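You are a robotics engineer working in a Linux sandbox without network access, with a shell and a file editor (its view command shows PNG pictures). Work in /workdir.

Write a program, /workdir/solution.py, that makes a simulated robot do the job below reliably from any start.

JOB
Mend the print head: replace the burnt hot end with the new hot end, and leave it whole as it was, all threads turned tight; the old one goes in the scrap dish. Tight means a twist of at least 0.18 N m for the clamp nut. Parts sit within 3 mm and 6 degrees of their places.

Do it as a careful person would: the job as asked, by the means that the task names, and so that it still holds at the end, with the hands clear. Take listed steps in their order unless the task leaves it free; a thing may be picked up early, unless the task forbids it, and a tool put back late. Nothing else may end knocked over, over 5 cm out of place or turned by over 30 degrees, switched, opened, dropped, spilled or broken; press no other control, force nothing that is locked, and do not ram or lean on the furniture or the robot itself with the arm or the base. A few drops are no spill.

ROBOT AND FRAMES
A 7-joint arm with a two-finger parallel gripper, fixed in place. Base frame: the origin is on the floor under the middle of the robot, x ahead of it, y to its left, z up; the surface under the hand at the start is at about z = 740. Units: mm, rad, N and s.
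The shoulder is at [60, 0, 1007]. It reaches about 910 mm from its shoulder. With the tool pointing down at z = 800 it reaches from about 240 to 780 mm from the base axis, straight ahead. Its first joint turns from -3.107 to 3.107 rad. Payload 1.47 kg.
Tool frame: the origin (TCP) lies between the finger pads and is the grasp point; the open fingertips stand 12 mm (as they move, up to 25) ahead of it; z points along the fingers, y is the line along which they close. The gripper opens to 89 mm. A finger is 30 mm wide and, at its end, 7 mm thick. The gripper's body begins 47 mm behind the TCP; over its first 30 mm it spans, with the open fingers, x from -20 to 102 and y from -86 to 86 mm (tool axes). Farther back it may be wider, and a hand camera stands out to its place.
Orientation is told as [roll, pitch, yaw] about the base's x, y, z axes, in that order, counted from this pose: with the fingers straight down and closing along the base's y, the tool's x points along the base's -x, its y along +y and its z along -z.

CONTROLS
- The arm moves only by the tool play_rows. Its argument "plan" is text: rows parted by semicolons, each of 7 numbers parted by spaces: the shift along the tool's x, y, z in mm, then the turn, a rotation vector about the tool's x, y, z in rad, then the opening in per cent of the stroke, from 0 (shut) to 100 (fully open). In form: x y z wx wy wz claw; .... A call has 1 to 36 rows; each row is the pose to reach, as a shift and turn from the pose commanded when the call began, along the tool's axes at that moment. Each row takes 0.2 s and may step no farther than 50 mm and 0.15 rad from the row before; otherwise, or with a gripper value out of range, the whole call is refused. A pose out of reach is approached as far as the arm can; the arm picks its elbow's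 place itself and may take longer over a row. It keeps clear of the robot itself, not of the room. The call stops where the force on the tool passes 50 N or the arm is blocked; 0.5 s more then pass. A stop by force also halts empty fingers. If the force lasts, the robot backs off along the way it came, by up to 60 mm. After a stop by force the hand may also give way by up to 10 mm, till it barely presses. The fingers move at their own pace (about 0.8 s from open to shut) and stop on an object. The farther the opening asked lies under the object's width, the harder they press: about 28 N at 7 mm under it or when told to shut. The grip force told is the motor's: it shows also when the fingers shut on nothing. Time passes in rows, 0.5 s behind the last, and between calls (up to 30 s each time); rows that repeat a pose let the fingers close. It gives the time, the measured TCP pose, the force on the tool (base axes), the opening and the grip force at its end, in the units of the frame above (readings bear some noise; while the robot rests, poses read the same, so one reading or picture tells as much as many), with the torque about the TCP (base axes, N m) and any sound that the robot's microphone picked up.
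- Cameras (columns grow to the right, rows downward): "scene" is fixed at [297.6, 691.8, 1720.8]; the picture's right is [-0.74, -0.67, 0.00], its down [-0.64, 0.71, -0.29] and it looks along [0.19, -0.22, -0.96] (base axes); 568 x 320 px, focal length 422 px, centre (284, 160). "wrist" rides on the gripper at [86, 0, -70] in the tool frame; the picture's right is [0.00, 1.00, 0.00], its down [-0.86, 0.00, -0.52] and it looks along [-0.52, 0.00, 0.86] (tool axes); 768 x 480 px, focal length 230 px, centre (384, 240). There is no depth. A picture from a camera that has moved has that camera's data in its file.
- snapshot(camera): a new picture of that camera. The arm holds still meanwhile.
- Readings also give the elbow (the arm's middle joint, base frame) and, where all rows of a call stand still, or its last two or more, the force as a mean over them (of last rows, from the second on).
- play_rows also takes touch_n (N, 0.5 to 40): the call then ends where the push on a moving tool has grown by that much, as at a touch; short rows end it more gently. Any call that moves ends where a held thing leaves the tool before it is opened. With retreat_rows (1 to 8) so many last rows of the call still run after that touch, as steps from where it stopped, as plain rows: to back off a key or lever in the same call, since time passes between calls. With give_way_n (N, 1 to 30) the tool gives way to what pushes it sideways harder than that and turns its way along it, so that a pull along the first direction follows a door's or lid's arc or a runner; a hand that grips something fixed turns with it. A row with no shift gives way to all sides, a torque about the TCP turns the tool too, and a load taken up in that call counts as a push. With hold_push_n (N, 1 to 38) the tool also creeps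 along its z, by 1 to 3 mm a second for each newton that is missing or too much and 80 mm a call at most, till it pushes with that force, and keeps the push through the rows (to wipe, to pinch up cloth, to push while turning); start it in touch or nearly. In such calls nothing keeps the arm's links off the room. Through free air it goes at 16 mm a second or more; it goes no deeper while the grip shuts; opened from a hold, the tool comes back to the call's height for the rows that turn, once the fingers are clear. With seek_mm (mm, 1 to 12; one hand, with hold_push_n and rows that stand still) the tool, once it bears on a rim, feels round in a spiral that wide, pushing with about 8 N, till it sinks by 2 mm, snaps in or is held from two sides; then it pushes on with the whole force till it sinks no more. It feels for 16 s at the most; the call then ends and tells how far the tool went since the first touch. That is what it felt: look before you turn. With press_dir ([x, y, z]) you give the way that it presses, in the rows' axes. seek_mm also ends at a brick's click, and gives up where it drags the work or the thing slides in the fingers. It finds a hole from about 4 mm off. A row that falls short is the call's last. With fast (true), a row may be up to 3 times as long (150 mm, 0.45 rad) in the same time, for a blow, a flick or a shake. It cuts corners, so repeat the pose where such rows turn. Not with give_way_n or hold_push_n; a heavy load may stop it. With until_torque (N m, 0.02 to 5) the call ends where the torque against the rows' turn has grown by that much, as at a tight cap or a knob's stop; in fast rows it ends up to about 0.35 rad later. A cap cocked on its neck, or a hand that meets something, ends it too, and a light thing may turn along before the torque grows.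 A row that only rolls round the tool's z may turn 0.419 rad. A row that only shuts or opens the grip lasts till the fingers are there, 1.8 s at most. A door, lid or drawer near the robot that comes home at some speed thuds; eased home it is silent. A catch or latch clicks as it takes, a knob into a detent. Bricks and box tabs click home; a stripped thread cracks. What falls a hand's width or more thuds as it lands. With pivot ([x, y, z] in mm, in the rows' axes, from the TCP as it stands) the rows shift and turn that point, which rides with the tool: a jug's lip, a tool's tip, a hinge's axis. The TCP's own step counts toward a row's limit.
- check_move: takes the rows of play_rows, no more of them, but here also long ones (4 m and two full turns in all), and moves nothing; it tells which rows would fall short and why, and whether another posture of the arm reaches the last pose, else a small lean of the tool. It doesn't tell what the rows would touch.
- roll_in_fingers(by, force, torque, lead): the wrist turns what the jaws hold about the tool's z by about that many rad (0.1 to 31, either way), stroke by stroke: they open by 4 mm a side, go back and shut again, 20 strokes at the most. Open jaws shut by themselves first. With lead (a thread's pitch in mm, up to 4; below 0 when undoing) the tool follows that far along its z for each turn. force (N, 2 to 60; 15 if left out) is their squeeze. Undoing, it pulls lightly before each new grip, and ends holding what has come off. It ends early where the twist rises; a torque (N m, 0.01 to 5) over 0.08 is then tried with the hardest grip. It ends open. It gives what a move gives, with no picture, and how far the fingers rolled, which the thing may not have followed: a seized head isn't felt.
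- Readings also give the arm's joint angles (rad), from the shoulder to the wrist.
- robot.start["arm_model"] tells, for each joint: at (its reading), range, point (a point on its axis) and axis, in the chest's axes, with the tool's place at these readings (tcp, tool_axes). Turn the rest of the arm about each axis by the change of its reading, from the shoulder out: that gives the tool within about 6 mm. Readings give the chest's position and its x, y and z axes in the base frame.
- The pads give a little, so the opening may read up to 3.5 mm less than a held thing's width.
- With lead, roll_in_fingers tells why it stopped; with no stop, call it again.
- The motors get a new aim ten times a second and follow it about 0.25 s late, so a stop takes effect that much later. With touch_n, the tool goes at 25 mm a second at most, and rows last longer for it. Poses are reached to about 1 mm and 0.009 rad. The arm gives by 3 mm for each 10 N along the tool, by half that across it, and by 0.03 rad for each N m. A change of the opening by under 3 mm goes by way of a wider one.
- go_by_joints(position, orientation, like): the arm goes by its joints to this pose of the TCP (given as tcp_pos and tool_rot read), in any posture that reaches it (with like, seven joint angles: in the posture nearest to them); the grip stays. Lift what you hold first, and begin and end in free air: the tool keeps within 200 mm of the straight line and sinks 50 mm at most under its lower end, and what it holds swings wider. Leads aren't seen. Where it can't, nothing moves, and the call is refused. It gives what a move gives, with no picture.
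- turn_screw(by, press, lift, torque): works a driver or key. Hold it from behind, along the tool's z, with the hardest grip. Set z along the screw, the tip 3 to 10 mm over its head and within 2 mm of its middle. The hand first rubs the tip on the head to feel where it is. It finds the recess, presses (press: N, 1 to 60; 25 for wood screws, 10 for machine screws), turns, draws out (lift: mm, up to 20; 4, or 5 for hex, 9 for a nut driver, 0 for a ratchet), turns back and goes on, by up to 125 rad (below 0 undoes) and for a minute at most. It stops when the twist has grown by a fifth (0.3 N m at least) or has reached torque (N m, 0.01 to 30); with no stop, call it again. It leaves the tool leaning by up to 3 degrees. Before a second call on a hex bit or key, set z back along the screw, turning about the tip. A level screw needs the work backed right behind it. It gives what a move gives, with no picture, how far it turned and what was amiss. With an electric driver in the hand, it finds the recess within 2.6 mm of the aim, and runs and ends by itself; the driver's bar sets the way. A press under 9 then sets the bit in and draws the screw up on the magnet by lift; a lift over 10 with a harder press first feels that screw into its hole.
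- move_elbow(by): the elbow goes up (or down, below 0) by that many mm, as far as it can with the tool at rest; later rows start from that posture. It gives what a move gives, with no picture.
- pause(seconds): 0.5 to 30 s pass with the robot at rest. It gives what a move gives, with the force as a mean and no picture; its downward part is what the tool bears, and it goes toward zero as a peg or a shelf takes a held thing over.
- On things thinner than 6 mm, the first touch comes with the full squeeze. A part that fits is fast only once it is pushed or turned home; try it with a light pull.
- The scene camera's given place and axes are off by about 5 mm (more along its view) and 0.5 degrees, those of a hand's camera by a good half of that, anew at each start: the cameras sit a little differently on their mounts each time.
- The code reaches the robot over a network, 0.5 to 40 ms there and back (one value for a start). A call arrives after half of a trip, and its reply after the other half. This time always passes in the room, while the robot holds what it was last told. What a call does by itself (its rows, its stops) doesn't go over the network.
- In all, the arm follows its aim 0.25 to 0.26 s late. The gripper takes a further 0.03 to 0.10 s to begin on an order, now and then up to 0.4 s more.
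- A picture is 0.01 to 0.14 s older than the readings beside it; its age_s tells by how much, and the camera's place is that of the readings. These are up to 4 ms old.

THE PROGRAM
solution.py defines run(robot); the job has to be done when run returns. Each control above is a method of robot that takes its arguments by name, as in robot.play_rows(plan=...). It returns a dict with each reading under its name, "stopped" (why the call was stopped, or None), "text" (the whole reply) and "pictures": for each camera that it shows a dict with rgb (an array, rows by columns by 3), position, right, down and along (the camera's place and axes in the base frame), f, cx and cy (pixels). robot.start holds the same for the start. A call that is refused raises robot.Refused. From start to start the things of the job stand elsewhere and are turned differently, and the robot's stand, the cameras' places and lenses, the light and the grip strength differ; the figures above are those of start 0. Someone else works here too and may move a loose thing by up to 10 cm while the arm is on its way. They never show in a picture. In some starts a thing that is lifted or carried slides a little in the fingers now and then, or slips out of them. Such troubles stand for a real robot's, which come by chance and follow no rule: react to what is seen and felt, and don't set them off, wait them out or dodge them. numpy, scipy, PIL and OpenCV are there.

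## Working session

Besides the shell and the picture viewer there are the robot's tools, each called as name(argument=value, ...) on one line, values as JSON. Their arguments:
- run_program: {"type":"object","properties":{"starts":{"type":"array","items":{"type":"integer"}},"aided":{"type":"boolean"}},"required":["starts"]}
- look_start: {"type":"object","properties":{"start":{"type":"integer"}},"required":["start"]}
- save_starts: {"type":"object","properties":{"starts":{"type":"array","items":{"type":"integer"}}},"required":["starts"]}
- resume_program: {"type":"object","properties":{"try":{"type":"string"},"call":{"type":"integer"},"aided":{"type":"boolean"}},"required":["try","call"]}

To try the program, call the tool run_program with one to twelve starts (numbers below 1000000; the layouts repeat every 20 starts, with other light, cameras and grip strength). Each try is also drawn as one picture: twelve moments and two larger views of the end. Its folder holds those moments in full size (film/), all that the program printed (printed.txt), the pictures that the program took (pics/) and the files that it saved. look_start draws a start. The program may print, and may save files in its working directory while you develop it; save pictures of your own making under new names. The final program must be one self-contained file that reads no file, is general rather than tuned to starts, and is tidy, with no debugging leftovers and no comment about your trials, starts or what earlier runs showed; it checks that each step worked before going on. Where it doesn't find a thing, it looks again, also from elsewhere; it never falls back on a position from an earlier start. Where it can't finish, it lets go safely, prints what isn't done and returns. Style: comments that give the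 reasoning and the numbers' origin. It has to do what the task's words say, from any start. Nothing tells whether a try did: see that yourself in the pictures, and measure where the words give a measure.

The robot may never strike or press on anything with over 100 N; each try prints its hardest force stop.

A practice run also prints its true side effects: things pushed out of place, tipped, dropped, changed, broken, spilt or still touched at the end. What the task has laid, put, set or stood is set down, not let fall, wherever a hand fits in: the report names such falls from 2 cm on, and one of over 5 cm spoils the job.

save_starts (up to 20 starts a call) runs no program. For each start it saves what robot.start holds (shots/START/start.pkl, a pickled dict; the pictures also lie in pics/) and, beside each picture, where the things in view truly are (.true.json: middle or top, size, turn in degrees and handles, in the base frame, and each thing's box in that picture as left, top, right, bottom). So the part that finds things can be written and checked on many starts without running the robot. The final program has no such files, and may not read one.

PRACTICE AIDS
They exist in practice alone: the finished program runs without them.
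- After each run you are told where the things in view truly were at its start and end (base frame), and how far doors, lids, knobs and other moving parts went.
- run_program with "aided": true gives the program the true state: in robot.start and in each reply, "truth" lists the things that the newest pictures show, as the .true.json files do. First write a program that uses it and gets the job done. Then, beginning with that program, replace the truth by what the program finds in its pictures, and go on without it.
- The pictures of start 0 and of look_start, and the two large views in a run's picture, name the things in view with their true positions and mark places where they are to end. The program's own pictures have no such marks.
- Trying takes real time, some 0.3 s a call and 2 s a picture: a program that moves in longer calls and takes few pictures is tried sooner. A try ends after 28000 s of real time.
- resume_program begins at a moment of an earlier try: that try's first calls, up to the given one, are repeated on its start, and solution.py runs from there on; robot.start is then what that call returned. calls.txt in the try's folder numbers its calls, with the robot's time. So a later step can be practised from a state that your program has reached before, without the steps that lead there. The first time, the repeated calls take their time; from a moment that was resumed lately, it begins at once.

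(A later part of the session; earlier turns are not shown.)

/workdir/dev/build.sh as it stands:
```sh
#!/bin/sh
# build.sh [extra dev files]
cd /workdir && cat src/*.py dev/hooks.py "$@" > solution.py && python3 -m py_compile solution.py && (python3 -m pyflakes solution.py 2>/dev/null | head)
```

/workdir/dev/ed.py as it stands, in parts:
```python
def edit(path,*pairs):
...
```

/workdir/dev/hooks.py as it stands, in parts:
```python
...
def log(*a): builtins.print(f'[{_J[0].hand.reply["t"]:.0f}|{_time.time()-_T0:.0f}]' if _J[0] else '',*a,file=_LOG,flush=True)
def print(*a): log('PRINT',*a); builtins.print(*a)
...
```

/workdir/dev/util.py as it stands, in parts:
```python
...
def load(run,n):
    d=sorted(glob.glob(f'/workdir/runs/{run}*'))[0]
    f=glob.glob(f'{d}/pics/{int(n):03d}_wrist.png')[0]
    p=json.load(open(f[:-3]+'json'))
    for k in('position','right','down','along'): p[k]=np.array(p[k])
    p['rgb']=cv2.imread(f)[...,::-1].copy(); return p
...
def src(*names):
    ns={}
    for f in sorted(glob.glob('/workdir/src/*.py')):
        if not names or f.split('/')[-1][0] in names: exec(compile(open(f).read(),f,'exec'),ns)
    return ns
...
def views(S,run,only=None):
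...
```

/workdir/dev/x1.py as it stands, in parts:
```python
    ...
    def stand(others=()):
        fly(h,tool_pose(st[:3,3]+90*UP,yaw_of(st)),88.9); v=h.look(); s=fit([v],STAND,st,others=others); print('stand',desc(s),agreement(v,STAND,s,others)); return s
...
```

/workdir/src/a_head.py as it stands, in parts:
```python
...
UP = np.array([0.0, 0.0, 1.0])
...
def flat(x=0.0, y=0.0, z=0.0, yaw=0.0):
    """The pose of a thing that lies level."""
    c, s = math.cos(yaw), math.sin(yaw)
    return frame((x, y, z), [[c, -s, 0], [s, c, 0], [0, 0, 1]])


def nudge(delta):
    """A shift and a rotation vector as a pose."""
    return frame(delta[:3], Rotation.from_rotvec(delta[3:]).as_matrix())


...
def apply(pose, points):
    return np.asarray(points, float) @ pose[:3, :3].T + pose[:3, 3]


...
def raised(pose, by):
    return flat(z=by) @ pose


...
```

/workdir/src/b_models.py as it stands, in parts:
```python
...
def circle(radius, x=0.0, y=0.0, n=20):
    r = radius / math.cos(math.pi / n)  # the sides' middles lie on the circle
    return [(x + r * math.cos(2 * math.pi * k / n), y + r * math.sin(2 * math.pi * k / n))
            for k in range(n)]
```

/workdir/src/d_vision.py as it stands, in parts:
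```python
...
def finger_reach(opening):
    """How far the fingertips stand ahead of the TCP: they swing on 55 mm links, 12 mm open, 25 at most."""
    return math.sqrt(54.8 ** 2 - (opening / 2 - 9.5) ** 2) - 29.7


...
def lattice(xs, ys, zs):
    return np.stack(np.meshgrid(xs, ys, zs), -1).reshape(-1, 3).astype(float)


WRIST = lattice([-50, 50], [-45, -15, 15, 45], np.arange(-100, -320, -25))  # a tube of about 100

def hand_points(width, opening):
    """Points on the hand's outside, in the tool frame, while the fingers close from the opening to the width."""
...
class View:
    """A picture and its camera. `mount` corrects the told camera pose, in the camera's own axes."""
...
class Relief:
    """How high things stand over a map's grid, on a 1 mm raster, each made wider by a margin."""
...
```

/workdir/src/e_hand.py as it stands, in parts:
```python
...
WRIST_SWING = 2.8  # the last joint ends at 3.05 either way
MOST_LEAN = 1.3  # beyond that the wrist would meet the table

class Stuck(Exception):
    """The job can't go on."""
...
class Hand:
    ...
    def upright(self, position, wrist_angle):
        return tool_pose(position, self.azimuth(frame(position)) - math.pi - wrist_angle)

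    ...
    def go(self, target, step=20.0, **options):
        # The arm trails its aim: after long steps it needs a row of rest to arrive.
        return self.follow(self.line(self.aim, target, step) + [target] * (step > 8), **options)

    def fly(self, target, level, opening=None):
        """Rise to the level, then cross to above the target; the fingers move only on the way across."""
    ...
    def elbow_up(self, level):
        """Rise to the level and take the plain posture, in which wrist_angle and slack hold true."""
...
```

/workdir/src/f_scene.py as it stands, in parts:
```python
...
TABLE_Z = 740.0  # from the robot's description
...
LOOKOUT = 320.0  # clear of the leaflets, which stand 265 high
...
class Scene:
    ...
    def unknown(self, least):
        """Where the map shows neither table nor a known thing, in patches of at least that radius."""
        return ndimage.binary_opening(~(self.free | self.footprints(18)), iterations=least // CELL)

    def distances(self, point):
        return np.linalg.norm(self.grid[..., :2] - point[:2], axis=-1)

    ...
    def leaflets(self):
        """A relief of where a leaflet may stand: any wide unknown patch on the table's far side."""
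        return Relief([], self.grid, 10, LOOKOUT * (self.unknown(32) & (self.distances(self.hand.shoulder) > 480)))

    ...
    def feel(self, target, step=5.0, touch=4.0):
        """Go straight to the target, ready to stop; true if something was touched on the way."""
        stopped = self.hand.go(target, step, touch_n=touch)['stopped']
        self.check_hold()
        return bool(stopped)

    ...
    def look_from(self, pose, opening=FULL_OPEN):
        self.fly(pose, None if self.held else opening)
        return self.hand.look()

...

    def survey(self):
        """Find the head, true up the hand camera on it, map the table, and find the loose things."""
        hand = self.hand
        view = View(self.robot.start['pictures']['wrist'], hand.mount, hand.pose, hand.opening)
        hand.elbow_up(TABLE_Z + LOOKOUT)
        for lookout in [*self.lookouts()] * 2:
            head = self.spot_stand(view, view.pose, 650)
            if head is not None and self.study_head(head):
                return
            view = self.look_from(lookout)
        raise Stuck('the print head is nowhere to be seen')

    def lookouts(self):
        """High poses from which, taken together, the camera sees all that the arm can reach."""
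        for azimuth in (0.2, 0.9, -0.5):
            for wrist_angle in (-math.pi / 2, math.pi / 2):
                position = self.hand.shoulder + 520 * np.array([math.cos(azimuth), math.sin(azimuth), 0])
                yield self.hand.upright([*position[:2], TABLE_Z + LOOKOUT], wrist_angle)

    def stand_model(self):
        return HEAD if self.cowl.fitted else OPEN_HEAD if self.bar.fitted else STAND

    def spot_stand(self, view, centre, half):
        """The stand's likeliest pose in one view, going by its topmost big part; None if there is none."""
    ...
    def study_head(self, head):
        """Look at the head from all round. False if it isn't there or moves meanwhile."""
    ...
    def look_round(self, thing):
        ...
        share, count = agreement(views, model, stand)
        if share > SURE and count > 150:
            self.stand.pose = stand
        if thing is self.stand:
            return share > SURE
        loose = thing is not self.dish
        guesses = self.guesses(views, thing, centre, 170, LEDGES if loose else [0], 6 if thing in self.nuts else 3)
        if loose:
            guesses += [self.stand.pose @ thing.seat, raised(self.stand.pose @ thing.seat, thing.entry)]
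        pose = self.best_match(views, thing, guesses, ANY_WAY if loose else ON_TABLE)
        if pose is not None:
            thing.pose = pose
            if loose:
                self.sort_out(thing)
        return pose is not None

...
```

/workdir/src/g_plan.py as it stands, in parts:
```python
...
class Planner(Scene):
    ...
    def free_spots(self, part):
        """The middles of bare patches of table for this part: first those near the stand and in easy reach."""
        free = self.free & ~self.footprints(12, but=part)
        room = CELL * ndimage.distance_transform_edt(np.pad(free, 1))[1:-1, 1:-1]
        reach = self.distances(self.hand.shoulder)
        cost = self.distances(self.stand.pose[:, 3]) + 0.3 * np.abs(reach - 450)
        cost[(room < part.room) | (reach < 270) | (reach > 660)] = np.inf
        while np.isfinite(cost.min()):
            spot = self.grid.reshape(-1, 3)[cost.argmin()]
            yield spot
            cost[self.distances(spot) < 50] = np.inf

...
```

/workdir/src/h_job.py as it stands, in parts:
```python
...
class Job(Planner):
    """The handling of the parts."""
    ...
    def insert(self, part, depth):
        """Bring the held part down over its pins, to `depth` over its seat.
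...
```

```bash
cd /workdir; grep -n "SPOIL" runs/026_start1/log.txt; awk '/SPOIL first nut/{p=1} p' runs/026_start1/log.txt | cut -c1-260 | head -70
```

```text
14:[49|74] SPOIL cowl
29:[106|164] SPOILT cowl [418.01 130.85 767.6 ] y147.8 t90.0
38:[127|201] SPOIL fan
53:[185|286] SPOILT fan [405.31  59.29 750.  ] y-113.0 t180.0
63:[274|424] SPOIL first nut
78:[334|509] SPOILT first nut [597.61 136.49 754.  ] y6.6 t180.0
[274|424] SPOIL first nut
[288|440]   pic130 first nut [ 481.96 -131.51  740.  ] y-69.4 t0.0 d[-0.51 -0.32  0.  ] ag 0.94/50  
[293|447]   pic134 first nut [ 482.14 -131.79  740.  ] y-69.4 t0.0 d[-0.33  0.18  0.  ] ag 0.92/26  
[293|447]   -> take_hold first nut False tool [ 469.8 -134.6  771. ] lean 17 grasp [-3.06  0.37 33.34] down [ 0.16  0.99 -0.  ] o 25.3 q [-0.6  0.2  0.3  2.6  0.6  0.2  2. ]
[293|447] #134 park first nut
[305|472]    #139 play_rows {'touch_n': 3} [592.0, 157.9, 768.2] F [0.3, -1.0, -0.1] o 25.3 q7 2.522 stopped in row 9: touch
[308|472]   -> set_down True 2.4 lean 73 q [ 0.7  1.   0.   1.4 -1.1  1.6  2.5]
[310|476]   pic142 first nut [598.41 129.07 752.95] y16.7 t90.0 d[-1.83  0.29  2.06] ag 0.88/24  
[317|485]   pic145 first nut [598.1  129.18 752.95] y14.5 t90.0 d[-0.26  0.04  0.19] ag 0.82/38  
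[322|491]   pic149 first nut [598.47 127.8  752.95] y14.0 t90.0 d[-0.64  0.1  -1.43] ag 0.66/38  
[322|491]   -> take_hold first nut False tool [601.5 118.7 772.1] lean 17 grasp [-3.67  0.65 21.09] down [ 0. -0.  1.] o 25.5 q [-0.2  0.6  0.4  1.9  0.1  0.8  1.4]
[322|491] #149 park first nut
[330|505]    #154 play_rows {'touch_n': 3} [593.8, 154.9, 769.1] F [0.9, -0.1, 0.8] o 25.5 q7 2.487 stopped in row 7: touch
[332|505]   -> set_down True 5.5 lean 73 q [ 0.7  1.  -0.1  1.4 -1.   1.6  2.5]
[334|509]   pic157 first nut [597.61 136.49 754.  ] y6.6 t180.0 d[-0.57  0.08  0.  ] ag 0.78/50  
[334|509] SPOILT first nut [597.61 136.49 754.  ] y6.6 t180.0
[334|509] #157 put_on first nut
[344|520]   pic161 first nut [598.02 136.17 754.  ] y6.6 t180.0 d[0.37 0.36 0.  ] ag 0.78/50  
[349|526]   pic165 first nut [598.62 135.94 754.  ] y6.4 t180.0 d[0.55 0.45 0.  ] ag 0.52/44  
[349|526]   -> take_hold first nut False tool [598.2 136.3 766.4] lean 0 grasp [ 0.46  0.36 12.4 ] down [ 0. -0.  1.] o 26.2 q [-0.1  0.6  0.4  1.9 -0.3  0.7  0.5]
[349|526] #165 park first nut
[386|602]    #169 play_rows {'touch_n': 3} [394.8, -67.2, 766.4] F [0.9, 0.1, 0.6] o 26.2 q7 1.042 stopped in row 9: touch
[389|602]   -> set_down True -0.0 lean 0 q [-0.4  0.   0.2  2.7 -0.   0.4  1. ]
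[391|605]   pic172 first nut [394.22 -67.9  754.  ] y-63.7 t180.0 d[0.5 0.2 0. ] ag 0.98/50  
[403|615]   pic176 first nut [394.79 -68.04 754.  ] y-63.8 t180.0 d[ 0.38 -0.46  0.  ] ag 0.80/50  
[405|619]    #178 play_rows {'touch_n': 4.0} [382.3, -81.6, 768.9] F [0.1, -0.4, 0.4] o 37.1 q7 -2.752 stopped in row 4: touch
[408|620] PRINT Trying again: the fingers did not get round the first nut.
[408|620] #179 look_round first nut
[421|645]   -> best_match first nut [394.23 -67.94 753.51] y0.5 t178.7 (0.96, 150) 
[421|645]   -> look_round first nut True fitted False [394.21 -68.14 754.  ] y0.5 t180.0 stand [525.29  13.4  740.  ] y-125.5 t0.0
[421|645] #186 put_on first nut
[438|656]   pic189 first nut [394.07 -68.1  754.  ] y0.5 t180.0 d[-0.14 -0.04  0.  ] ag 0.92/50  
[442|661]   pic193 first nut [392.79 -67.41 754.  ] y0.5 t180.0 d[-0.71 -0.5   0.  ] ag 0.95/42  
[442|661]   -> take_hold first nut False tool [393.5 -67.9 765.9] lean 0 grasp [-0.23  0.83 11.9 ] down [-0. -0.  1.] o 25.2 q [-0.7  0.   0.5  2.7 -0.   0.4  1.7]
[442|661] #193 park first nut
[468|711]    #196 play_rows {'touch_n': 3} [399.4, -71.9, 765.5] F [-0.3, 0.1, 1.4] o 25.2 q7 1.614 stopped in row 9: touch
[471|711]   -> set_down True -0.4 lean 0 q [-0.7  0.1  0.5  2.7 -0.1  0.4  1.6]
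[473|714]   pic199 first nut [398.48 -71.34 754.  ] y7.8 t180.0 d[0.31 0.01 0.  ] ag 0.98/50  
[485|722]   pic203 first nut [399.39 -71.78 754.  ] y7.9 t180.0 d[0.84 0.56 0.  ] ag 0.90/50  
[487|726]    #205 play_rows {'touch_n': 4.0} [387.7, -84.3, 768.9] F [-0.1, -0.1, -0.5] o 36.2 q7 -3.06 stopped in row 3: touch
[489|727] PRINT Trying again: the fingers did not get round the first nut.
[489|727] #206 look_round first nut
[503|756]   -> best_match first nut [398.58 -71.57 753.47] y0.7 t179.3 (1.0, 150) 
[503|756]   -> look_round first nut True fitted False [398.68 -71.62 754.  ] y0.7 t180.0 stand [525.16  13.29 740.  ] y-125.5 t0.0
[503|756] #213 put_on first nut
[522|771]   pic216 first nut [398.62 -71.79 754.  ] y0.7 t180.0 d[-0.06  0.17  0.  ] ag 0.90/50  
[527|776]   pic220 first nut [398.   -72.98 754.  ] y0.6 t180.0 d[-0.08  0.66  0.  ] ag 0.82/40  
[527|776]   -> take_hold first nut False tool [398.6 -72.8 766.9] lean 0 grasp [-0.31  0.53 12.9 ] down [-0. -0.  1.] o 24.9 q [-0.8  0.   0.6  2.7 -0.1  0.4  0.6]
[527|776] #220 park first nut
[559|841]    #223 play_rows {'touch_n': 3} [398.8, -71.3, 766.9] F [-0.2, 0.3, 1.0] o 24.9 q7 1.103 stopped in row 10: touch
[562|841]   -> set_down True -0.0 lean 0 q [-0.8  0.   0.6  2.7 -0.1  0.4  1.1]
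[564|844]   pic226 first nut [398.08 -71.26 754.  ] y-24.8 t180.0 d[-0.13 -0.05  0.  ] ag 1.00/50  
[575|853]   pic230 first nut [398.55 -71.83 754.  ] y-24.8 t180.0 d[0.67 0.32 0.  ] ag 0.88/50  
[578|857]    #232 play_rows {'touch_n': 4.0} [386.0, -84.5, 769.2] F [0.1, -0.1, -0.1] o 36.9 q7 -3.061 stopped in row 3: touch
[579|857] PRINT Trying again: the fingers did not get round the first nut.
[579|857] #233 look_round first nut
[594|882]   -> best_match first nut [398.02 -71.34 753.52] y0.6 t178.5 (0.9933333333333333, 150) 
[594|882]   -> look_round first nut True fitted False [398.17 -71.54 754.  ] y0.6 t180.0 stand [525.23  13.35 740.  ] y-125.4 t0.0
[594|882] #240 put_on first nut
[631|905]   pic248 first nut [397.76 -71.35 754.  ] y0.7 t180.0 d[-0.41 -0.19  0.  ] ag 0.90/50  
[635|910]   pic252 first nut [397.93 -70.84 754.  ] y0.9 t180.0 d[-0.44 -0.8   0.  ] ag 0.96/45  
[635|910]   -> take_hold first nut False tool [398.4 -71.6 766.9] lean 0 grasp [-0.55  0.74 12.9 ] down [ 0. -0.  1.] o 26.2 q [-0.6  0.   0.4  2.7 -0.   0.4  1.8]
[635|910] #252 park first nut
[669|974]    #255 play_rows {'touch_n': 3} [398.0, -71.5, 766.8] F [-0.6, 0.1, 1.0] o 26.2 q7 1.611 stopped in row 10: touch
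[671|974]   -> set_down True -0.1 lean 0 q [-0.6  0.   0.4  2.7 -0.   0.4  1.6]
[673|976]   pic258 first nut [397.08 -71.66 754.  ] y13.1 t180.0 d[-1.13  0.04  0.  ] ag 0.98/50  
[685|985]   pic262 first nut [398.1 -71.4 754. ] y13.2 t180.0 d[ 1.05 -0.02  0.  ] ag 0.94/50  
[687|988]    #264 play_rows {'touch_n': 4.0} [385.6, -84.1, 769.6] F [-0.4, 0.3, 0.0] o 36.7 q7 -3.065 stopped in row 3: touch
[689|988] PRINT Trying again: the fingers did not get round the first nut.
[689|988] #265 look_round first nut
```

```bash
cd /workdir; awk '/SPOIL first nut/{p=1} p' runs/026_start0/log.txt | cut -c1-300 | head -60; ls runs/026_start0 | head -20; ls runs/026_start0/film
```

```text
[308|456] SPOIL first nut
[317|465]   pic144 first nut [324.04 528.07 740.  ] y-30.4 t0.0 d[-0.46 -0.45  0.  ] ag 0.96/50  
[322|471]   pic148 first nut [324.16 528.67 740.  ] y-30.6 t0.0 d[-0.19  0.59  0.  ] ag 0.94/32  
[322|471]   -> take_hold first nut False tool [323.4 539.7 771.4] lean 17 grasp [-1.31  0.17 33.26] down [ 0.55 -0.83 -0.  ] o 25.4 q [ 1.2  0.9 -0.1  1.2 -0.   1.3 -0.5]
[322|471] #148 park first nut
[335|496]    #153 play_rows {'touch_n': 3} [360.9, 225.1, 768.1] F [0.2, 0.1, 0.3] o 25.4 q7 2.941 stopped in row 7: touch
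[337|496]   -> set_down True 4.0 lean 73 q [ 1.4  0.5 -0.2  2.4 -1.3  1.2  2.9]
[340|499]   pic156 first nut [387.28 210.93 752.92] y-116.7 t90.0 d[0.67 0.45 0.18] ag 0.85/26  
[347|506]   pic159 first nut [387.38 210.83 752.92] y-116.7 t90.0 d[ 0.04  0.03 -0.14] ag 0.93/40  
[348|509]    #161 play_rows {'touch_n': 4.0} [398.2, 206.0, 785.1] F [-0.6, 0.9, 0.1] o 37.2 q7 0.469 stopped in row 6: touch
[351|510] PRINT Trying again: the fingers did not get round the first nut.
[351|510] #162 look_round first nut
[366|542]   -> best_match first nut None  TRUE [387.25 210.85 753.  ] y-117.0 t90
[366|542]   -> look_round first nut False fitted False [387.38 210.83 752.92] y-116.7 t90.0 stand [442.09 487.56 740.  ] y-100.9 t0.0
[386|556]   -> best_match first nut None  TRUE [387.25 210.85 753.  ] y-117.0 t90
[393|563]   -> best_match first nut [355.54 374.26 740.  ] y-0.0 t0.0 (0.58, 50) TRUE [435. 444. 780.] y-101.0 t0
[393|563] #176 look_round first nut
[407|601]   -> best_match first nut None  TRUE [435. 444. 780.] y-101.0 t0
[407|601]   -> look_round first nut False fitted False [355.54 374.26 740.  ] y-0.0 t0.0 stand [442.18 487.9  740.  ] y-100.7 t0.0
[436|618]   -> best_match first nut None  TRUE [435. 444. 780.] y-101.0 t0
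[444|627]   -> best_match first nut [648.53 571.3  740.  ] y0.0 t0.0 (0.5, 50) TRUE [435. 444. 780.] y-101.0 t0
[444|627] #188 look_round first nut
[458|656]   -> best_match first nut None  TRUE [435. 444. 780.] y-101.0 t0
[458|656]   -> look_round first nut False fitted False [648.53 571.3  740.  ] y0.0 t0.0 stand [443.13 487.34 740.  ] y-100.9 t0.0
[479|668]    #197 play_rows {} [515.0, -41.7, 1058.9] F [0.2, 0.3, -1.7] o 88.6 q7 -1.691 stops so far: 1, the hardest at 68 N | stopped in row 3: the force on the tool passed its limit at 68 N (the readings are from after the stop); the commanded pose is now the measured one
[480|668] PRINT Trying again: the arm did not arrive as planned: stopped in row 3: the force on the tool passed its limit at 68 N (the readings are from after the stop); the commanded pose is now the measured one.
[480|668] #197 look_round first nut
[480|672]    #198 play_rows {} [523.9, 451.4, 1075.4] F [-0.3, -0.7, 0.8] o 88.6 q7 -1.868 out of reach, approached as far as the arm can: row 13 (row 13: the arm is stretched; short by 15.0 mm and 0.035 rad) | stops so far: 1, the hardest at 68 N
[483|672] PRINT Trying again: the arm fell short of a pose.
[483|672] #198 look_round first nut
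[483|673]    #199 play_rows {} [499.2, 457.2, 1072.9] F [-0.24, -0.06, -0.33] o 88.6 q7 -1.88 stops so far: 1, the hardest at 68 N
[485|674]    #200 play_rows {} [548.8, 507.5, 889.4] F [0.8, 0.0, 0.3] o 88.6 q7 -1.876 stops so far: 1, the hardest at 68 N
[487|678]    #202 play_rows {} [566.1, 491.1, 890.9] F [0.04, -0.35, -0.39] o 88.6 q7 0.007 stops so far: 1, the hardest at 68 N
[491|681]    #204 play_rows {} [581.6, 472.3, 890.1] F [-0.13, 0.27, -0.21] o 88.6 q7 1.899 stops so far: 1, the hardest at 68 N
[495|698]   -> best_match first nut None  TRUE [435. 444. 780.] y-101.0 t0
[495|698]   -> look_round first nut False fitted False [648.53 571.3  740.  ] y0.0 t0.0 stand [443.4 487.2 740. ] y-100.9 t0.0
[495|707]    #206 play_rows {} [554.3, 252.1, 1059.5] F [0.1, 0.0, 0.1] o 88.6 q7 0.045 stops so far: 1, the hardest at 68 N
[515|710]    #207 play_rows {} [568.8, 103.1, 1059.6] F [0.17, -0.02, -0.17] o 88.6 q7 -1.578 stops so far: 1, the hardest at 68 N
[518|712]   -> best_match first nut None  TRUE [381. 214. 746.] y-117.0 t90
[518|715]    #209 play_rows {} [570.3, 103.2, 1060.4] F [0.6, 0.4, 0.0] o 88.6 q7 1.136 stops so far: 1, the hardest at 68 N
[523|716]    #210 play_rows {} [570.4, 103.2, 1060.4] F [-0.02, -0.03, 0.15] o 88.6 q7 1.541 stops so far: 1, the hardest at 68 N
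[525|718]   -> best_match first nut [356.24 374.72 740.  ] y-0.0 t0.0 (0.56, 50) TRUE [435. 444. 780.] y-101.0 t0
[525|718] #211 look_round first nut
[525|720]    #212 play_rows {} [369.3, 347.2, 1060.8] F [-0.34, 0.54, 0.13] o 88.6 q7 1.937 stops so far: 1, the hardest at 68 N
[528|721]    #213 play_rows {} [370.3, 346.8, 890.1] F [0.2, 0.0, -0.2] o 88.6 q7 1.953 stops so far: 1, the hardest at 68 N
[530|725]    #215 play_rows {} [344.1, 358.6, 889.4] F [-0.22, -0.03, 0.18] o 88.6 q7 0.017 stops so far: 1, the hardest at 68 N
[534|728]    #217 play_rows {} [327.0, 382.0, 890.0] F [0.02, -0.12, 0.33] o 88.6 q7 -1.911 stops so far: 1, the hardest at 68 N
[538|730]   -> spot_stand None
[538|730]   -> spot_stand None
[538|731]   -> spot_stand None
[538|756]   -> best_match first nut None  TRUE [435. 444. 780.] y-101.0 t0
[538|756]   -> look_round first nut False fitted False [356.24 374.72 740.  ] y-0.0 t0.0 stand [442.96 487.91 740.  ] y-101.2 t0.0
[538|770]    #219 play_rows {} [383.5, 407.7, 1060.1] F [-0.03, 0.26, 0.16] o 88.6 q7 -1.531 stops so far: 1, the hardest at 68 N
[562|773]   -> best_match first nut None  TRUE [435. 444. 780.] y-101.0 t0
[562|776]    #221 play_rows {} [382.9, 408.2, 1060.3] F [-0.1, 0.1, -0.5] o 88.6 q7 1.185 stops so far: 1, the hardest at 68 N
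[568|777]    #222 play_rows {} [383.4, 408.8, 1060.0] F [0.0, -0.04, 0.01] o 88.6 q7 1.593 stops so far: 1, the hardest at 68 N
[570|780]   -> best_match first nut None  TRUE [435. 444. 780.] y-101.0 t0
[570|783]    #224 play_rows {} [472.1, -47.8, 1058.4] F [-2.5, 4.3, 1.4] o 84.8 q7 -0.586 stops so far: 2, the hardest at 68 N | stopped in row 14: the force on the tool passed its limit at 56 N (the readings are from after the stop); the commanded pose is now the measured one
[574|783] PRINT Trying again: the arm did not arrive as planned: stopped in row 14: the force on the tool passed its limit at 56 N (the readings are from after the stop); the commanded pose is now the measured one.
[574|783] #224 look_round first nut
calls.txt
film
film.png
free.png
log.txt
pics
printed.txt
solution.py
v003.png
v006.png
v009.png
v011.png
v013.png
v016.png
v026.png
v029.png
v033.png
v041.png
v045.png
v049.png
00_0s.png
01_41s.png
02_101s.png
03_161s.png
04_240s.png
05_347s.png
06_617s.png
07_864s.png
08_1118s.png
09_1311s.png
10_1629s.png
11_1859s.png
```

View /workdir/runs/026_start0/film/06_617s.png

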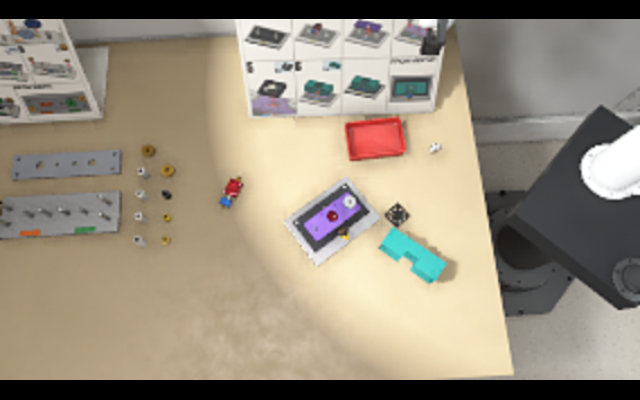

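```bash
cd /workdir; grep -n "passed its limit" runs/026_start0/log.txt | grep play_rows | cut -c1-150; sed -n '195,200p;223,226p' runs/026_start0/calls.txt | cut -c1-250; python3 -c "
import pickle,numpy as np
np.set_printoptions(precision=1,suppress=True)
V=pickle.load(open('runs/026_start0/views.pkl','rb'))
for v in V:
    if 160<v['n']<226: print(v['n'],v['tool'][:3,3],v['ctx'][-1:])
"
```

```text
98:[479|668]    #197 play_rows {} [515.0, -41.7, 1058.9] F [0.2, 0.3, -1.7] o 88.6 q7 -1.691 stops so far: 1, the hardest at 68 N | stopped in row 3: 
131:[570|783]    #224 play_rows {} [472.1, -47.8, 1058.4] F [-2.5, 4.3, 1.4] o 84.8 q7 -0.586 stops so far: 2, the hardest at 68 N | stopped in row 14
165:[692|928]    #257 play_rows {} [470.4, -50.0, 1061.3] F [-0.6, 2.0, 1.1] o 84.5 q7 -0.639 stops so far: 3, the hardest at 68 N | stopped in row 14
201:[816|1071]    #292 play_rows {} [475.4, -40.9, 1061.3] F [-1.7, 2.1, -0.3] o 88.3 q7 -0.37 stops so far: 4, the hardest at 68 N | stopped in row 1
288:[1126|1431]    #374 play_rows {} [471.7, -49.8, 1062.0] F [-1.1, 1.6, 1.3] o 84.4 q7 -0.66 stops so far: 6, the hardest at 81 N | stopped in row 1
326:[1256|1593]    #408 play_rows {} [474.1, -46.0, 1059.0] F [-3.9, 3.6, 1.5] o 83.8 q7 -0.41 stops so far: 7, the hardest at 81 N | stopped in row 1
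370:[1415|1792]    #448 play_rows {} [469.4, -50.6, 1060.8] F [-2.9, 1.0, 1.6] o 86.8 q7 -0.513 stops so far: 9, the hardest at 81 N | stopped in row 
428:[1625|2069]    #504 play_rows {} [513.3, -41.7, 1059.0] F [-1.4, 1.2, -0.2] o 88.8 q7 -1.684 stops so far: 10, the hardest at 81 N | stopped in ro
195 457.9 s snapshot
196 478.7 s play_rows
197 479.8 s play_rows
198 483.4 s play_rows
199 484.6 s play_rows
200 486.6 s play_rows
223 569.7 s snapshot
224 574.5 s play_rows
225 578.8 s play_rows
226 580.5 s play_rows
164 [383.8 185.6 889.5] [('look_round', 'first nut')]
166 [363.3 204.4 889.5] [('look_round', 'first nut')]
171 [353.8 229.3 890.3] [('look_round', 'first nut')]
173 [ 567.7  102.4 1061.1] []
176 [ 570.3  103.8 1060.3] []
179 [370.1 349.8 890. ] [('look_round', 'first nut')]
181 [343.9 359.1 890.3] [('look_round', 'first nut')]
183 [325.9 381.3 889.7] [('look_round', 'first nut')]
185 [ 383.3  407.1 1059.9] []
188 [ 383.7  407.8 1060.3] []
191 [582.2 473.5 889.5] [('look_round', 'first nut')]
193 [565.1 491.3 890.1] [('look_round', 'first nut')]
195 [549.5 507.  890.1] [('look_round', 'first nut')]
201 [548.8 507.5 889.4] [('look_round', 'first nut')]
203 [566.1 491.1 890.9] [('look_round', 'first nut')]
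205 [581.6 472.3 890.1] [('look_round', 'first nut')]
208 [ 568.8  103.1 1059.6] []
211 [ 570.4  103.2 1060.4] []
214 [370.3 346.8 890.1] [('look_round', 'first nut')]
216 [344.1 358.6 889.4] [('look_round', 'first nut')]
218 [327. 382. 890.] [('look_round', 'first nut')]
220 [ 383.5  407.7 1060.1] []
223 [ 383.4  408.8 1060. ] []
```

```bash
cd /workdir; ls shots | tr '\n' ' '; python3 - <<'E'
import pickle,numpy as np,json,glob,os
np.set_printoptions(precision=0,suppress=True,linewidth=200)
for k in range(20):
    p=f'shots/{k}/start.pkl'
    if not os.path.exists(p): print(k,'none'); continue
    s=pickle.load(open(p,'rb'))
    c=s['pictures']['scene']; P=np.array(c['position']); a=np.array(c['along']); hit=P+a*(740-P[2])/a[2]
    T=[]
    for f in glob.glob(f'shots/{k}/pics/*.true.json'): 
        t=json.load(open(f)); T+=t if isinstance(t,list) else t.get('things',t.get('truth',[]))
    d={t['name']:np.array(t.get('centre',t.get('top',[0,0,0]))[:2]) for t in T}
    g=lambda n:d.get(n,np.zeros(2))
    st=g('print head stand')
    print(k,'tcp',np.array(s['tcp_pos']),'stand',st,'d',round(np.linalg.norm(st-s['tcp_pos'][:2])),'aim-stand',hit[:2]-st,'dish',g('scrap dish')-st,'new',g('new hot end')-st,'camright',np.round(np.degrees(np.arctan2(c['right'][1],c['right'][0]))))
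print(sorted(d))
E
```

```text
0 1 10 11 12 13 14 15 16 17 18 19 2 3 4 5 6 7 8 9 0 tcp [  67.  489. 1064.] stand [444. 488.] d 377 aim-stand [ 53. -18.] dish [-444. -488.] new [203.  97.] camright -138.0
1 tcp [ 528.  -11. 1040.] stand [527.  13.] d 24 aim-stand [101.  32.] dish [160. -45.] new [  2. 291.] camright -113.0
2 tcp [ 456.   65. 1049.] stand [602. -74.] d 201 aim-stand [124. 118.] dish [-602.   74.] new [-66. 313.] camright -91.0
3 tcp [ 477. -235. 1048.] stand [636.  58.] d 334 aim-stand [   0. -174.] dish [ -66. -245.] new [-172.  -95.] camright -121.0
4 tcp [ 393.  125. 1063.] stand [463. 393.] d 277 aim-stand [129. -92.] dish [ 188. -120.] new [ 44. 170.] camright -133.0
5 tcp [ 367.  135. 1008.] stand [720. 237.] d 367 aim-stand [-85. -59.] dish [ -79. -228.] new [-95. 148.] camright -85.0
6 tcp [ 486. -188. 1036.] stand [573.  46.] d 249 aim-stand [66. 92.] dish [174. -62.] new [153. 273.] camright -69.0
7 tcp [ 402.  229. 1080.] stand [492. 137.] d 128 aim-stand [  95. -112.] dish [-492. -137.] new [186. -43.] camright -96.0
8 tcp [ 455.  204. 1045.] stand [701. 105.] d 265 aim-stand [  82. -246.] dish [-701. -105.] new [-174.  -38.] camright -155.0
9 tcp [ 459.  273. 1003.] stand [540.  53.] d 235 aim-stand [ 28. -24.] dish [-540.  -53.] new [ 24. 176.] camright -84.0
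10 tcp [ 376.  267. 1082.] stand [570. 192.] d 208 aim-stand [100.  -8.] dish [-570. -192.] new [198. 213.] camright -55.0
11 tcp [ 468. -217. 1053.] stand [475. 117.] d 334 aim-stand [ 98. -32.] dish [ 210. -129.] new [147. -14.] camright -85.0
12 tcp [ 459.  -60. 1062.] stand [535.  82.] d 161 aim-stand [ 42. -38.] dish [155. -41.] new [-10. 302.] camright -141.0
13 tcp [420. 175. 998.] stand [619. 239.] d 209 aim-stand [  81. -111.] dish [-619. -239.] new [-23. 169.] camright -136.0
14 tcp [246. 303. 992.] stand [611. 337.] d 367 aim-stand [   8. -210.] dish [-611. -337.] new [  60. -158.] camright -135.0
15 tcp [ 423. -188. 1020.] stand [538.  91.] d 301 aim-stand [  69. -118.] dish [  96. -281.] new [-18. 169.] camright -106.0
16 tcp [ 439.  251. 1020.] stand [567.  86.] d 209 aim-stand [ 40. -11.] dish [165. -24.] new [149. 228.] camright -71.0
17 tcp [ 427.    4. 1007.] stand [720. 162.] d 333 aim-stand [  -8. -159.] dish [  46. -234.] new [-179.   39.] camright -122.0
18 tcp [ 417.  315. 1024.] stand [662. 206.] d 268 aim-stand [-26. -92.] dish [-662. -206.] new [-179.  -42.] camright -58.0
19 tcp [ 416. -203. 1028.] stand [598.  96.] d 350 aim-stand [ 64. -13.] dish [-598.  -96.] new [ 43. 302.] camright -142.0
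['burnt hot end', 'clamp bar', 'cooling fan', 'dish', 'fan cowl', 'new hot end', 'print head stand']
```

```bash
cd /workdir; cat > dev/y6.py <<'E'
def probe(j):
    h=j.hand
    for opening in (37,70):
      for deg in (45,56,62,68,74,80) if opening==37 else (45,62):
        base=h.upright([420,-90,TABLE_Z+60],math.pi/2)
        if (base@flat(-200))[1,3]>-90: base=h.upright([420,-90,TABLE_Z+60],-math.pi/2)
        tool=base@nudge([0,0,0,0,math.radians(deg),0])
        j.fly(tool,opening)
        t=j.feel(raised(tool,-55),3,3)
        pts=apply(h.pose,hand_points(opening,opening))
        log('PROBE',opening,deg,t,h.pose[:3,3],'model low',pts[:,2].min()-TABLE_Z,'tips',apply(h.pose,lattice([-15,15],0,finger_reach(opening)))[:,2].min()-TABLE_Z,np.round(h.reply['joint angles'],2))
        h.go(raised(h.aim,40),10)
def steps(s):
    yield 'find',s.survey
    yield 'probe',lambda:probe(s)
Job.steps=steps
E
dev/build.sh dev/y6.py; grep -c "spot_stand None" runs/021_*/log.txt | tr '\n' ' '; for d in runs/021_*; do head -1 $d/log.txt | cut -c1-80; done
```

```text
runs/021_start100/log.txt:2 runs/021_start101/log.txt:2 runs/021_start102/log.txt:0 runs/021_start103/log.txt:1 runs/021_start104/log.txt:0 runs/021_start105/log.txt:0 runs/021_start106/log.txt:1 runs/021_start107/log.txt:14 runs/021_start108/log.txt:1 runs/021_start109/log.txt:0 runs/021_start110/log.txt:0 runs/021_start111/log.txt:1 [2|2]   -> spot_stand [439.19 456.62 740.  ] y-101.6 t0.0
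[2|2]   -> spot_stand [525.63  10.49 740.  ] y-126.3 t0.0
[6|5]   -> spot_stand [604.05 -73.88 740.  ] y-98.9 t0.0
[2|3]   -> spot_stand None
[2|2]   -> spot_stand [463.62 392.4  740.  ] y-55.7 t0.0
[6|7]   -> spot_stand [714.32 236.94 740.  ] y-85.7 t0.0
[2|3]   -> spot_stand None
[2|5]   -> spot_stand None
[3|3]   -> spot_stand None
[5|5]   -> spot_stand [541.12  51.7  740.  ] y-64.4 t0.0
[6|5]   -> spot_stand [569.27 187.3  740.  ] y-73.0 t0.0
[1|5]   -> spot_stand None
```

run_program(starts=[1], aided=true)

```text
start 1: the program ran to its end; ended at 95 s after 43 calls; force stops 0; side effects: none; picture: runs/027_start1/film.png
truly, at the start (base frame, mm): print head stand middle [527.0, 13.0, 765.0], turned -126.0 degrees; new hot end middle [529.0, 304.0, 747.0], turned -122.0 degrees; clamp bar middle [527.0, 13.0, 780.0], turned -126.0 degrees; cooling fan middle [527.0, 13.0, 785.0], turned -126.0 degrees; fan cowl middle [527.0, 13.0, 779.0], turned -126.0 degrees; burnt hot end middle [519.0, 19.0, 765.0], turned -126.0 degrees; dish top [687.0, -32.0, 744.0], turned -87.0 degrees; scrap dish middle [687.0, -32.0, 754.0], turned -87.0 degrees; print head leaflet middle [855.0, 56.0, 873.0], turned -89.0 degrees
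truly, at the end (base frame, mm): print head stand middle [527.0, 13.0, 765.0], turned -126.0 degrees; new hot end middle [529.0, 304.0, 747.0], turned -122.0 degrees; clamp bar middle [527.0, 13.0, 780.0], turned -126.0 degrees; cooling fan middle [527.0, 13.0, 785.0], turned -126.0 degrees; fan cowl middle [527.0, 13.0, 779.0], turned -126.0 degrees; burnt hot end middle [519.0, 19.0, 765.0], turned -126.0 degrees; dish top [687.0, -32.0, 744.0], turned -87.0 degrees; scrap dish middle [687.0, -32.0, 754.0], turned -87.0 degrees
The new hot end is in, the head is whole and tight, and the burnt one is in the scrap dish.
```

```bash
cd /workdir; grep PROBE runs/027_start1/log.txt | cut -c1-200; python3 - <<'E'
import pickle,numpy as np,json,glob,os
np.set_printoptions(precision=0,suppress=True,linewidth=200)
for k in range(20):
    T=[]
    for f in glob.glob(f'shots/{k}/pics/*.true.json'): 
        t=json.load(open(f)); T+=t if isinstance(t,list) else t.get('things',t.get('truth',[]))
    d={t['name']:t for t in T}
    if 'print head leaflet' in d:
        L=d['print head leaflet']; print(k,L['centre'],L.get('size'),L.get('yaw'),np.array(L['centre'][:2])-d['print head stand']['centre'][:2])
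E
```

```text
[37|41] PROBE 37 45 True [419.7 -90.4 767.9] model low -0.6736136491635989 tips 0.06858092182051223 [-0.31  0.35 -0.3   2.37  0.97  1.08 -2.7 ]
[43|46] PROBE 37 56 True [420.8 -91.2 766.2] model low -0.8366890874667661 tips 0.1172739082080625 [-0.42  0.48 -0.29  2.27  1.02  1.28 -2.82]
[48|51] PROBE 37 62 True [420.2 -89.6 764.8] model low -0.8497223041080133 tips 0.09115130281543316 [-0.48  0.55 -0.27  2.22  1.04  1.39 -2.86]
[54|55] PROBE 37 68 True [419.9 -89.7 763. ] model low -1.0453166240553173 tips -0.06237333387662147 [-0.53  0.63 -0.25  2.16  1.04  1.49 -2.89]
[60|60] PROBE 37 74 True [420.8 -89.2 770.1] model low 7.890554183555423 tips 8.899665034105738 [-0.59  0.68 -0.22  2.12  1.05  1.58 -2.9 ]
[64|65] PROBE 37 80 True [420.4 -88.7 780.5] model low 8.139067460706315 tips 21.578802274515965 [-0.64  0.74 -0.19  2.08  1.05  1.68 -2.92]
[78|76] PROBE 70 45 True [421.1 -90.4 763.9] model low -0.7140018992582782 tips -0.00788445971670626 [-0.39  0.35 -0.22  2.37  0.96  1.05 -2.7 ]
[90|88] PROBE 70 62 True [421.  -90.9 762.1] model low -0.8385603431429445 tips 0.04527571651817652 [-0.5   0.56 -0.25  2.21  1.03  1.38 -2.85]
1 [855.0, 56.0, 873.0] [420.0, 193.0, 265.0] -89.0 [328.  43.]
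```

```bash
cd /workdir; cat dev/p1.py; cat dev/ed.py; cat dev/util.py | head -60
```

```text
# offline: chain the planner from awkward attitudes on saved maps
import sys,time,pickle,glob,random; sys.path.insert(0,'/workdir/dev')
from util import *
from multiprocessing import Pool
cv2.setNumThreads(1)
S=src(); globals().update({k:S[k] for k in('flat','frame','apply','inverse','nudge','UP','tilt_of','Stuck','level_grid')})
class R: start=pickle.load(open('/workdir/shots/0/start.pkl','rb'))
def one(c):
    n,name,down=c; random.seed(str(c)); d=f'/workdir/runs/021_start{n}'; V=pickle.load(open(d+'/views.pkl','rb'))
    rec=([v for v in V if v['ctx'] and v['ctx'][0]==('put_on',name)] or [V[-1]])[0]
    j=S['Job'](R)
    for t in j.things: t.pose=rec['places'][t.name]; t.fitted=t.name in rec['fitted']
    j.grid=level_grid(j.stand.pose[:2,3],440,4,740); j.free=cv2.imread(d+'/free.png',0)[::-1]>0
    p=[t for t in j.things if t.name==name][0]; p.fitted=False; out=[]; t0=time.time(); h=j.hand
    if down is not None:
        rel=j.relief(p,2)
        for k in range(2000):
            a=random.uniform(0,6.28); r=random.uniform(70,200); c0=j.stand.pose[:2,3]+r*np.array([math.cos(a),math.sin(a)])
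            p.pose=p.settled(flat(*c0,740,random.uniform(0,6.28)),np.array(down,float)) if down[2]<1 else p.settled(flat(*c0,740,random.uniform(0,6.28))@nudge([0,0,0,3.1,0,0]))
            if rel.clearance(apply(p.pose,S['lattice'](*np.linspace(p.corners.min(0),p.corners.max(0),9).T)))>-1: break
    try:
        for k in range(7):
            g=j.grip_for(p)
            if g.final: out.append('final'); break
            j.grasp,j.pinched,j.down,j.held=inverse(g.square@flat(z=-S['finger_reach'](g.width)))@p.pose,g.width,g.down,p; h.pose=g.square@flat(z=-S['finger_reach'](g.width))
            a=j.relief(p,1).clearance(apply(g.pose,S['hand_points'](g.width,g.opening)))
            p.pose=j.parking_place(p,0.5); j.held=None; t=p.pose@inverse(j.grasp)
            f=lambda t:f'{math.degrees(tilt_of(t))*np.sign(t[2,0]):.0f}/w{h.wrist_angle(t):.1f}/r{np.linalg.norm(t[:2,3]-h.shoulder[:2]):.0f}'
            out.append(f'[{g.width}{"s" if g.opening>g.width+12 else ""} {f(g.pose)} c{a:.0f}>{f(t)} T{p.turns_to_go(g.down)}]')
    except Stuck as e: out.append(str(e))
    return ('    ' if out[-1]=='final' else 'BAD ')+f'{n} {name} {down} '+' '.join(out)+f' {time.time()-t0:.0f}s'
if __name__=='__main__':
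    K={'nu':('first nut',(0,0,1)),'ns':('first nut',(1,0,0)),'fu':('fan',(0,0,1)),'fe':('fan',(0,1,0)),'cu':('cowl',(0,0,1)),'cs':('cowl',(0,1,0)),'ce':('cowl',(1,0,0)),'bu':('clamp bar',(0,0,1)),'he':('new hot end',(1,0,0)),'h':('new hot end',None),'c':('cowl',(0,0,-1)),'b':('clamp bar',(0,0,-1)),'f':('fan',(0,0,-1))}
    C=[(int(n),*K[k]) for k in sys.argv[1].split(',') for n in sys.argv[2].split(',')]
    with Pool(int(sys.argv[3]) if len(sys.argv)>3 else 2) as P:
        for l in P.imap(one,C): print(l,flush=True)
def edit(path,*pairs):
    s=open(path).read()
    for p in pairs:
        if len(p)==2:
            assert s.count(p[0])>=1,(path,p[0]); s=s.replace(p[0],p[1])
        else:
            a=s.index(p[0]); b=s.index(p[1],a) if p[1] else len(s); s=s[:a]+p[2]+s[b:]
    open(path,'w').write(s)
import cv2,json,glob,numpy as np,math
def load(run,n):
    d=sorted(glob.glob(f'/workdir/runs/{run}*'))[0]
    f=glob.glob(f'{d}/pics/{int(n):03d}_wrist.png')[0]
    p=json.load(open(f[:-3]+'json'))
    for k in('position','right','down','along'): p[k]=np.array(p[k])
    p['rgb']=cv2.imread(f)[...,::-1].copy(); return p
def proj(p,X):
    d=X-p['position']; z=d@p['along']
    return np.stack([p['cx']+p['f']*(d@p['right'])/z,p['cy']+p['f']*(d@p['down'])/z],-1)
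def rect(p,c,yaw,z,hw,hh,s,grid=10):
    u,v=np.meshgrid(np.arange(-hw*s,hw*s+1)/s,np.arange(hh*s,-hh*s-1,-1)/s)
    cs,sn=math.cos(yaw),math.sin(yaw)
    X=np.stack([c[0]+cs*u-sn*v,c[1]+sn*u+cs*v,np.full_like(u,z)],-1)
    m=(proj(p,X)-0.5).astype(np.float32)
    im=cv2.remap(p['rgb'],m[...,0],m[...,1],cv2.INTER_CUBIC)[...,::-1].copy()
    if grid:
        for x in range(-hw//grid*grid,hw+1,grid):
            for y in range(-hh//grid*grid,hh+1,grid):
                cv2.drawMarker(im,(int((x+hw)*s),int((hh-y)*s)),(0,255,0) if x or y else (0,0,255),cv2.MARKER_CROSS,5,1)
    return im
def sheet(ims,nc,f='/tmp/m.png'):
    ims=list(ims); h=max(i.shape[0] for i in ims); w=max(i.shape[1] for i in ims)
    ims=[cv2.copyMakeBorder(i,0,h-i.shape[0],0,w-i.shape[1],cv2.BORDER_CONSTANT) for i in ims]
    while len(ims)%nc: ims.append(ims[0]*0)
    cv2.imwrite(f,np.vstack([np.hstack(ims[i:i+nc]) for i in range(0,len(ims),nc)]))
import types
def src(*names):
    ns={}
    for f in sorted(glob.glob('/workdir/src/*.py')):
        if not names or f.split('/')[-1][0] in names: exec(compile(open(f).read(),f,'exec'),ns)
    return ns
def tool_from(p):
    C=np.eye(4); C[:3,:3]=np.array([p['right'],p['down'],p['along']]).T; C[:3,3]=p['position']
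    M=np.eye(4); M[:3,:3]=np.array([[0,1,0],[-0.8567,0,-0.5159],[-0.5159,0,0.8567]]).T; M[:3,3]=[85.8,0,-70.3]
    return C@np.linalg.inv(M)
def draw(S,v,model,pose,others=(),s=3,pad=15,box=None):
    pts,n,t,off=S['match_edges'](v,model,pose,2,others)
    px=v.project(S['apply'](pose,pts)) if len(pts) else v.project(pose[None,:3,3])
    if box: c=v.project(pose[:3,3]+[0,0,10]); lo=(c-box).astype(int).clip(0); hi=lo+2*box
    else: lo=(px.min(0)-pad).astype(int).clip(0); hi=(px.max(0)+pad).astype(int)
    im=cv2.resize(v.rgb[lo[1]:hi[1],lo[0]:hi[0],::-1].astype(np.uint8),None,fx=s,fy=s,interpolation=cv2.INTER_CUBIC)
    for p,o in zip(px,off):
        q=((p-lo+0.5)*s-0.5)
        cv2.circle(im,(int(round(q[0])),int(round(q[1]))),1,(0,255,0) if abs(o)<1 else (0,0,255),-1)
    return im
import pickle
def views(S,run,only=None):
    d=sorted(glob.glob(f'/workdir/runs/{run}'))[0]; out={}
    old=[f for f in sorted(glob.glob(d+'/pics/*_wrist.json'))]
    for r in pickle.load(open(d+'/views.pkl','rb')):
        if only and r['n'] not in only: continue
        if 'told' in r:
            f=glob.glob(f'{d}/**/v{r["n"]:03d}.png',recursive=True)
            if not f: continue
            t=r['told']; p=dict(rgb=cv2.imread(f[0])[...,::-1],position=t[:3,3],right=t[:3,0],down=t[:3,1],along=t[:3,2],f=r['f'],cx=r['centre'][0]+.5,cy=r['centre'][1]+.5)
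        else:
            c=S['apply'](r['tool'],[85.8,0,-70.3]); m=[f for f in old if np.linalg.norm(json.load(open(f))['position']-c)<0.45]
            if not m: continue
            old.remove(m[0]); p=load(run,m[0][-14:-11])
```

```bash
cd /workdir; cat > /tmp/e1.py <<'E'
import sys; sys.path.insert(0,'/workdir/dev')
from ed import edit
edit('src/d_vision.py',("WRIST = lattice([-50, 50], [-45, -15, 15, 45], np.arange(-100, -320, -25))  # a tube of about 100",
"# Behind the gripper's body the wrist is a tube, which begins with a flange of 114, 88 behind the TCP.\nWRIST = np.array([(x, y, z) for x, y in circle(56, n=12) for z in range(-88, -320, -25)])"))
edit('src/e_hand.py',("MOST_LEAN = 1.3  # beyond that the wrist would meet the table","MOST_LEAN = 1.2  # beyond that the wrist meets the table before the fingers do"))
edit('src/f_scene.py',
('''        """A relief of where a leaflet may stand: any wide unknown patch on the table's far side."""
        return Relief([], self.grid, 10, LOOKOUT * (self.unknown(32) & (self.distances(self.hand.shoulder) > 480)))''',
'''        """A relief of where a leaflet may stand: any wide unknown patch."""
        return Relief([], self.grid, 10, LOOKOUT * self.unknown(32))'''),
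("    def survey(self):","    def stand_model",'''    def survey(self):
        """Find the head, true up the hand camera on it, map the table, and find the loose things."""
        hand = self.hand
        view = View(self.robot.start['pictures']['wrist'], hand.mount, hand.pose, hand.opening)
        hand.elbow_up(TABLE_Z + LOOKOUT)
        # The room is not known yet, so the hand looks round by turning on the spot.
        for wrist_angle in (-1.57, 0, 1.57, 2.7) * 2:
            scene = View(self.robot.snapshot(camera='scene')['pictures']['scene'])
            for view in (view, scene):
                head = self.spot_stand(view, view.pose, 650)
                if head is not None and self.study_head(head):
                    return
            view = self.look_from(hand.upright([*hand.aim[:2, 3], TABLE_Z + LOOKOUT], wrist_angle))
        raise Stuck('the print head is nowhere to be seen')

    def lookouts(self):
        """High poses that see all the table twice over. They keep near the stand: there are walls farther off."""
        for aside, wrist_angles in ((100, (-2.4, -0.8, 0.8, 2.4)), (-150, (1.57, 0, -1.57))):
            for wrist_angle in wrist_angles:
                yield self.hand.upright(self.stand.pose[:3, 3] + LOOKOUT * UP, wrist_angle) @ flat(aside)

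'''),
("            guesses += [self.stand.pose @ thing.seat, raised(self.stand.pose @ thing.seat, thing.entry)]",
 "            seat = self.stand.pose @ thing.seat\n            guesses += [centre, seat, raised(seat, thing.entry)]"))
edit('src/g_plan.py',("        cost[(room < part.room) | (reach < 270) | (reach > 660)] = np.inf\n",
"        cost[(room < part.room) | (reach < 270) | (reach > 660)] = np.inf\n        if part.misses and part.pose is not None:  # where a grip has failed, it would again\n            cost[self.distances(part.pose[:, 3]) < 60] = np.inf\n"))
E
python3 /tmp/e1.py; export OMP_NUM_THREADS=1; time python3 dev/p1.py nu,ns,fu,fe 100,101,102,103,105,108 2 | cut -c1-200
```

```text
Still running in the background as job /tmp/bash_jobs.1000/65e363968dad (pid 7112).
```

```bash
cd /workdir; cat > dev/s1.py <<'E'
# offline: spot the head in the scene picture of each saved start
import sys,pickle,glob,json,time; sys.path.insert(0,'/workdir/dev')
from util import *
S=src()
for k in range(20):
    class R: start=pickle.load(open(f'/workdir/shots/{k}/start.pkl','rb'))
    T=[]
    for f in glob.glob(f'/workdir/shots/{k}/pics/*.true.json'):
        t=json.load(open(f)); T+=t if isinstance(t,list) else t.get('things',t.get('truth',[]))
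    st=[t for t in T if t['name']=='print head stand'][0]
    j=S['Job'](R); h=j.hand; out=[]
    for v in (S['View'](R.start['pictures']['wrist'],h.mount,h.pose,h.opening),S['View'](R.start['pictures']['scene'])):
        p=j.spot_stand(v,v.pose,650)
        out.append('None' if p is None else f"{np.linalg.norm(p[:2,3]-st['centre'][:2]):.0f}mm {(math.degrees(S['yaw_of'](p))-st['yaw']+180)%360-180:.0f}deg {S['agreement']([v],S['HEAD'],p)}")
    print(k,out)
E
OMP_NUM_THREADS=1 python3 dev/s1.py
```

```text
0 ['5mm -0deg (0.88268156424581, 358)', '2mm -0deg (0.9440559440559441, 429)']
1 ['1mm 0deg (0.9156908665105387, 427)', '12mm -0deg (0.9175946547884187, 449)']
2 ['3mm -0deg (0.847953216374269, 342)', '12mm 0deg (0.9398663697104677, 449)']
3 ['4mm 0deg (0.9197707736389685, 349)', '11mm 0deg (0.9282178217821783, 404)']
4 ['2mm -0deg (0.9186046511627907, 344)', '8mm 0deg (0.9302325581395349, 430)']
5 ['9mm 0deg (0.8844984802431611, 329)', '5mm -1deg (0.8685968819599109, 449)']
6 ['5mm -0deg (0.8542274052478134, 343)', '3mm 1deg (0.8997772828507795, 449)']
7 ['2mm -0deg (0.9380053908355795, 371)', '9mm -0deg (0.9465478841870824, 449)']
8 ['4mm -0deg (0.7582089552238805, 335)', 'None']
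9 ['2mm 0deg (0.8789346246973365, 413)', '10mm 0deg (0.9265033407572383, 449)']
10 ['2mm -0deg (0.8284883720930233, 344)', '8mm -0deg (0.9370629370629371, 429)']
11 ['5mm 0deg (0.9385026737967914, 374)', '5mm 0deg (0.8864142538975501, 449)']
12 ['1mm -0deg (0.8409703504043127, 371)', '12mm -0deg (0.8877005347593583, 374)']
13 ['4mm 0deg (0.7994186046511628, 344)', '7mm 0deg (0.951048951048951, 429)']
14 ['3mm -0deg (0.9173789173789174, 351)', '2mm -0deg (0.9440559440559441, 429)']
15 ['9mm 0deg (0.855072463768116, 414)', '12mm 0deg (0.8864142538975501, 449)']
16 ['4mm 0deg (0.9331395348837209, 344)', '11mm -0deg (0.9220489977728286, 449)']
17 ['None', '6mm -1deg (0.8997772828507795, 449)']
18 ['None', '13mm -0deg (0.8990384615384616, 416)']
19 ['6mm 0deg (0.9299516908212561, 414)', '15mm -0deg (0.9064587973273942, 449)']
```

```bash
cat /tmp/bash_jobs.1000/65e363968dad/stdout | cut -c1-200; cat /tmp/bash_jobs.1000/65e363968dad/stderr | tail -5; cat /tmp/bash_jobs.1000/65e363968dad/rc; ps aux | grep p1.py | head -3
```

```text
(no output)
```

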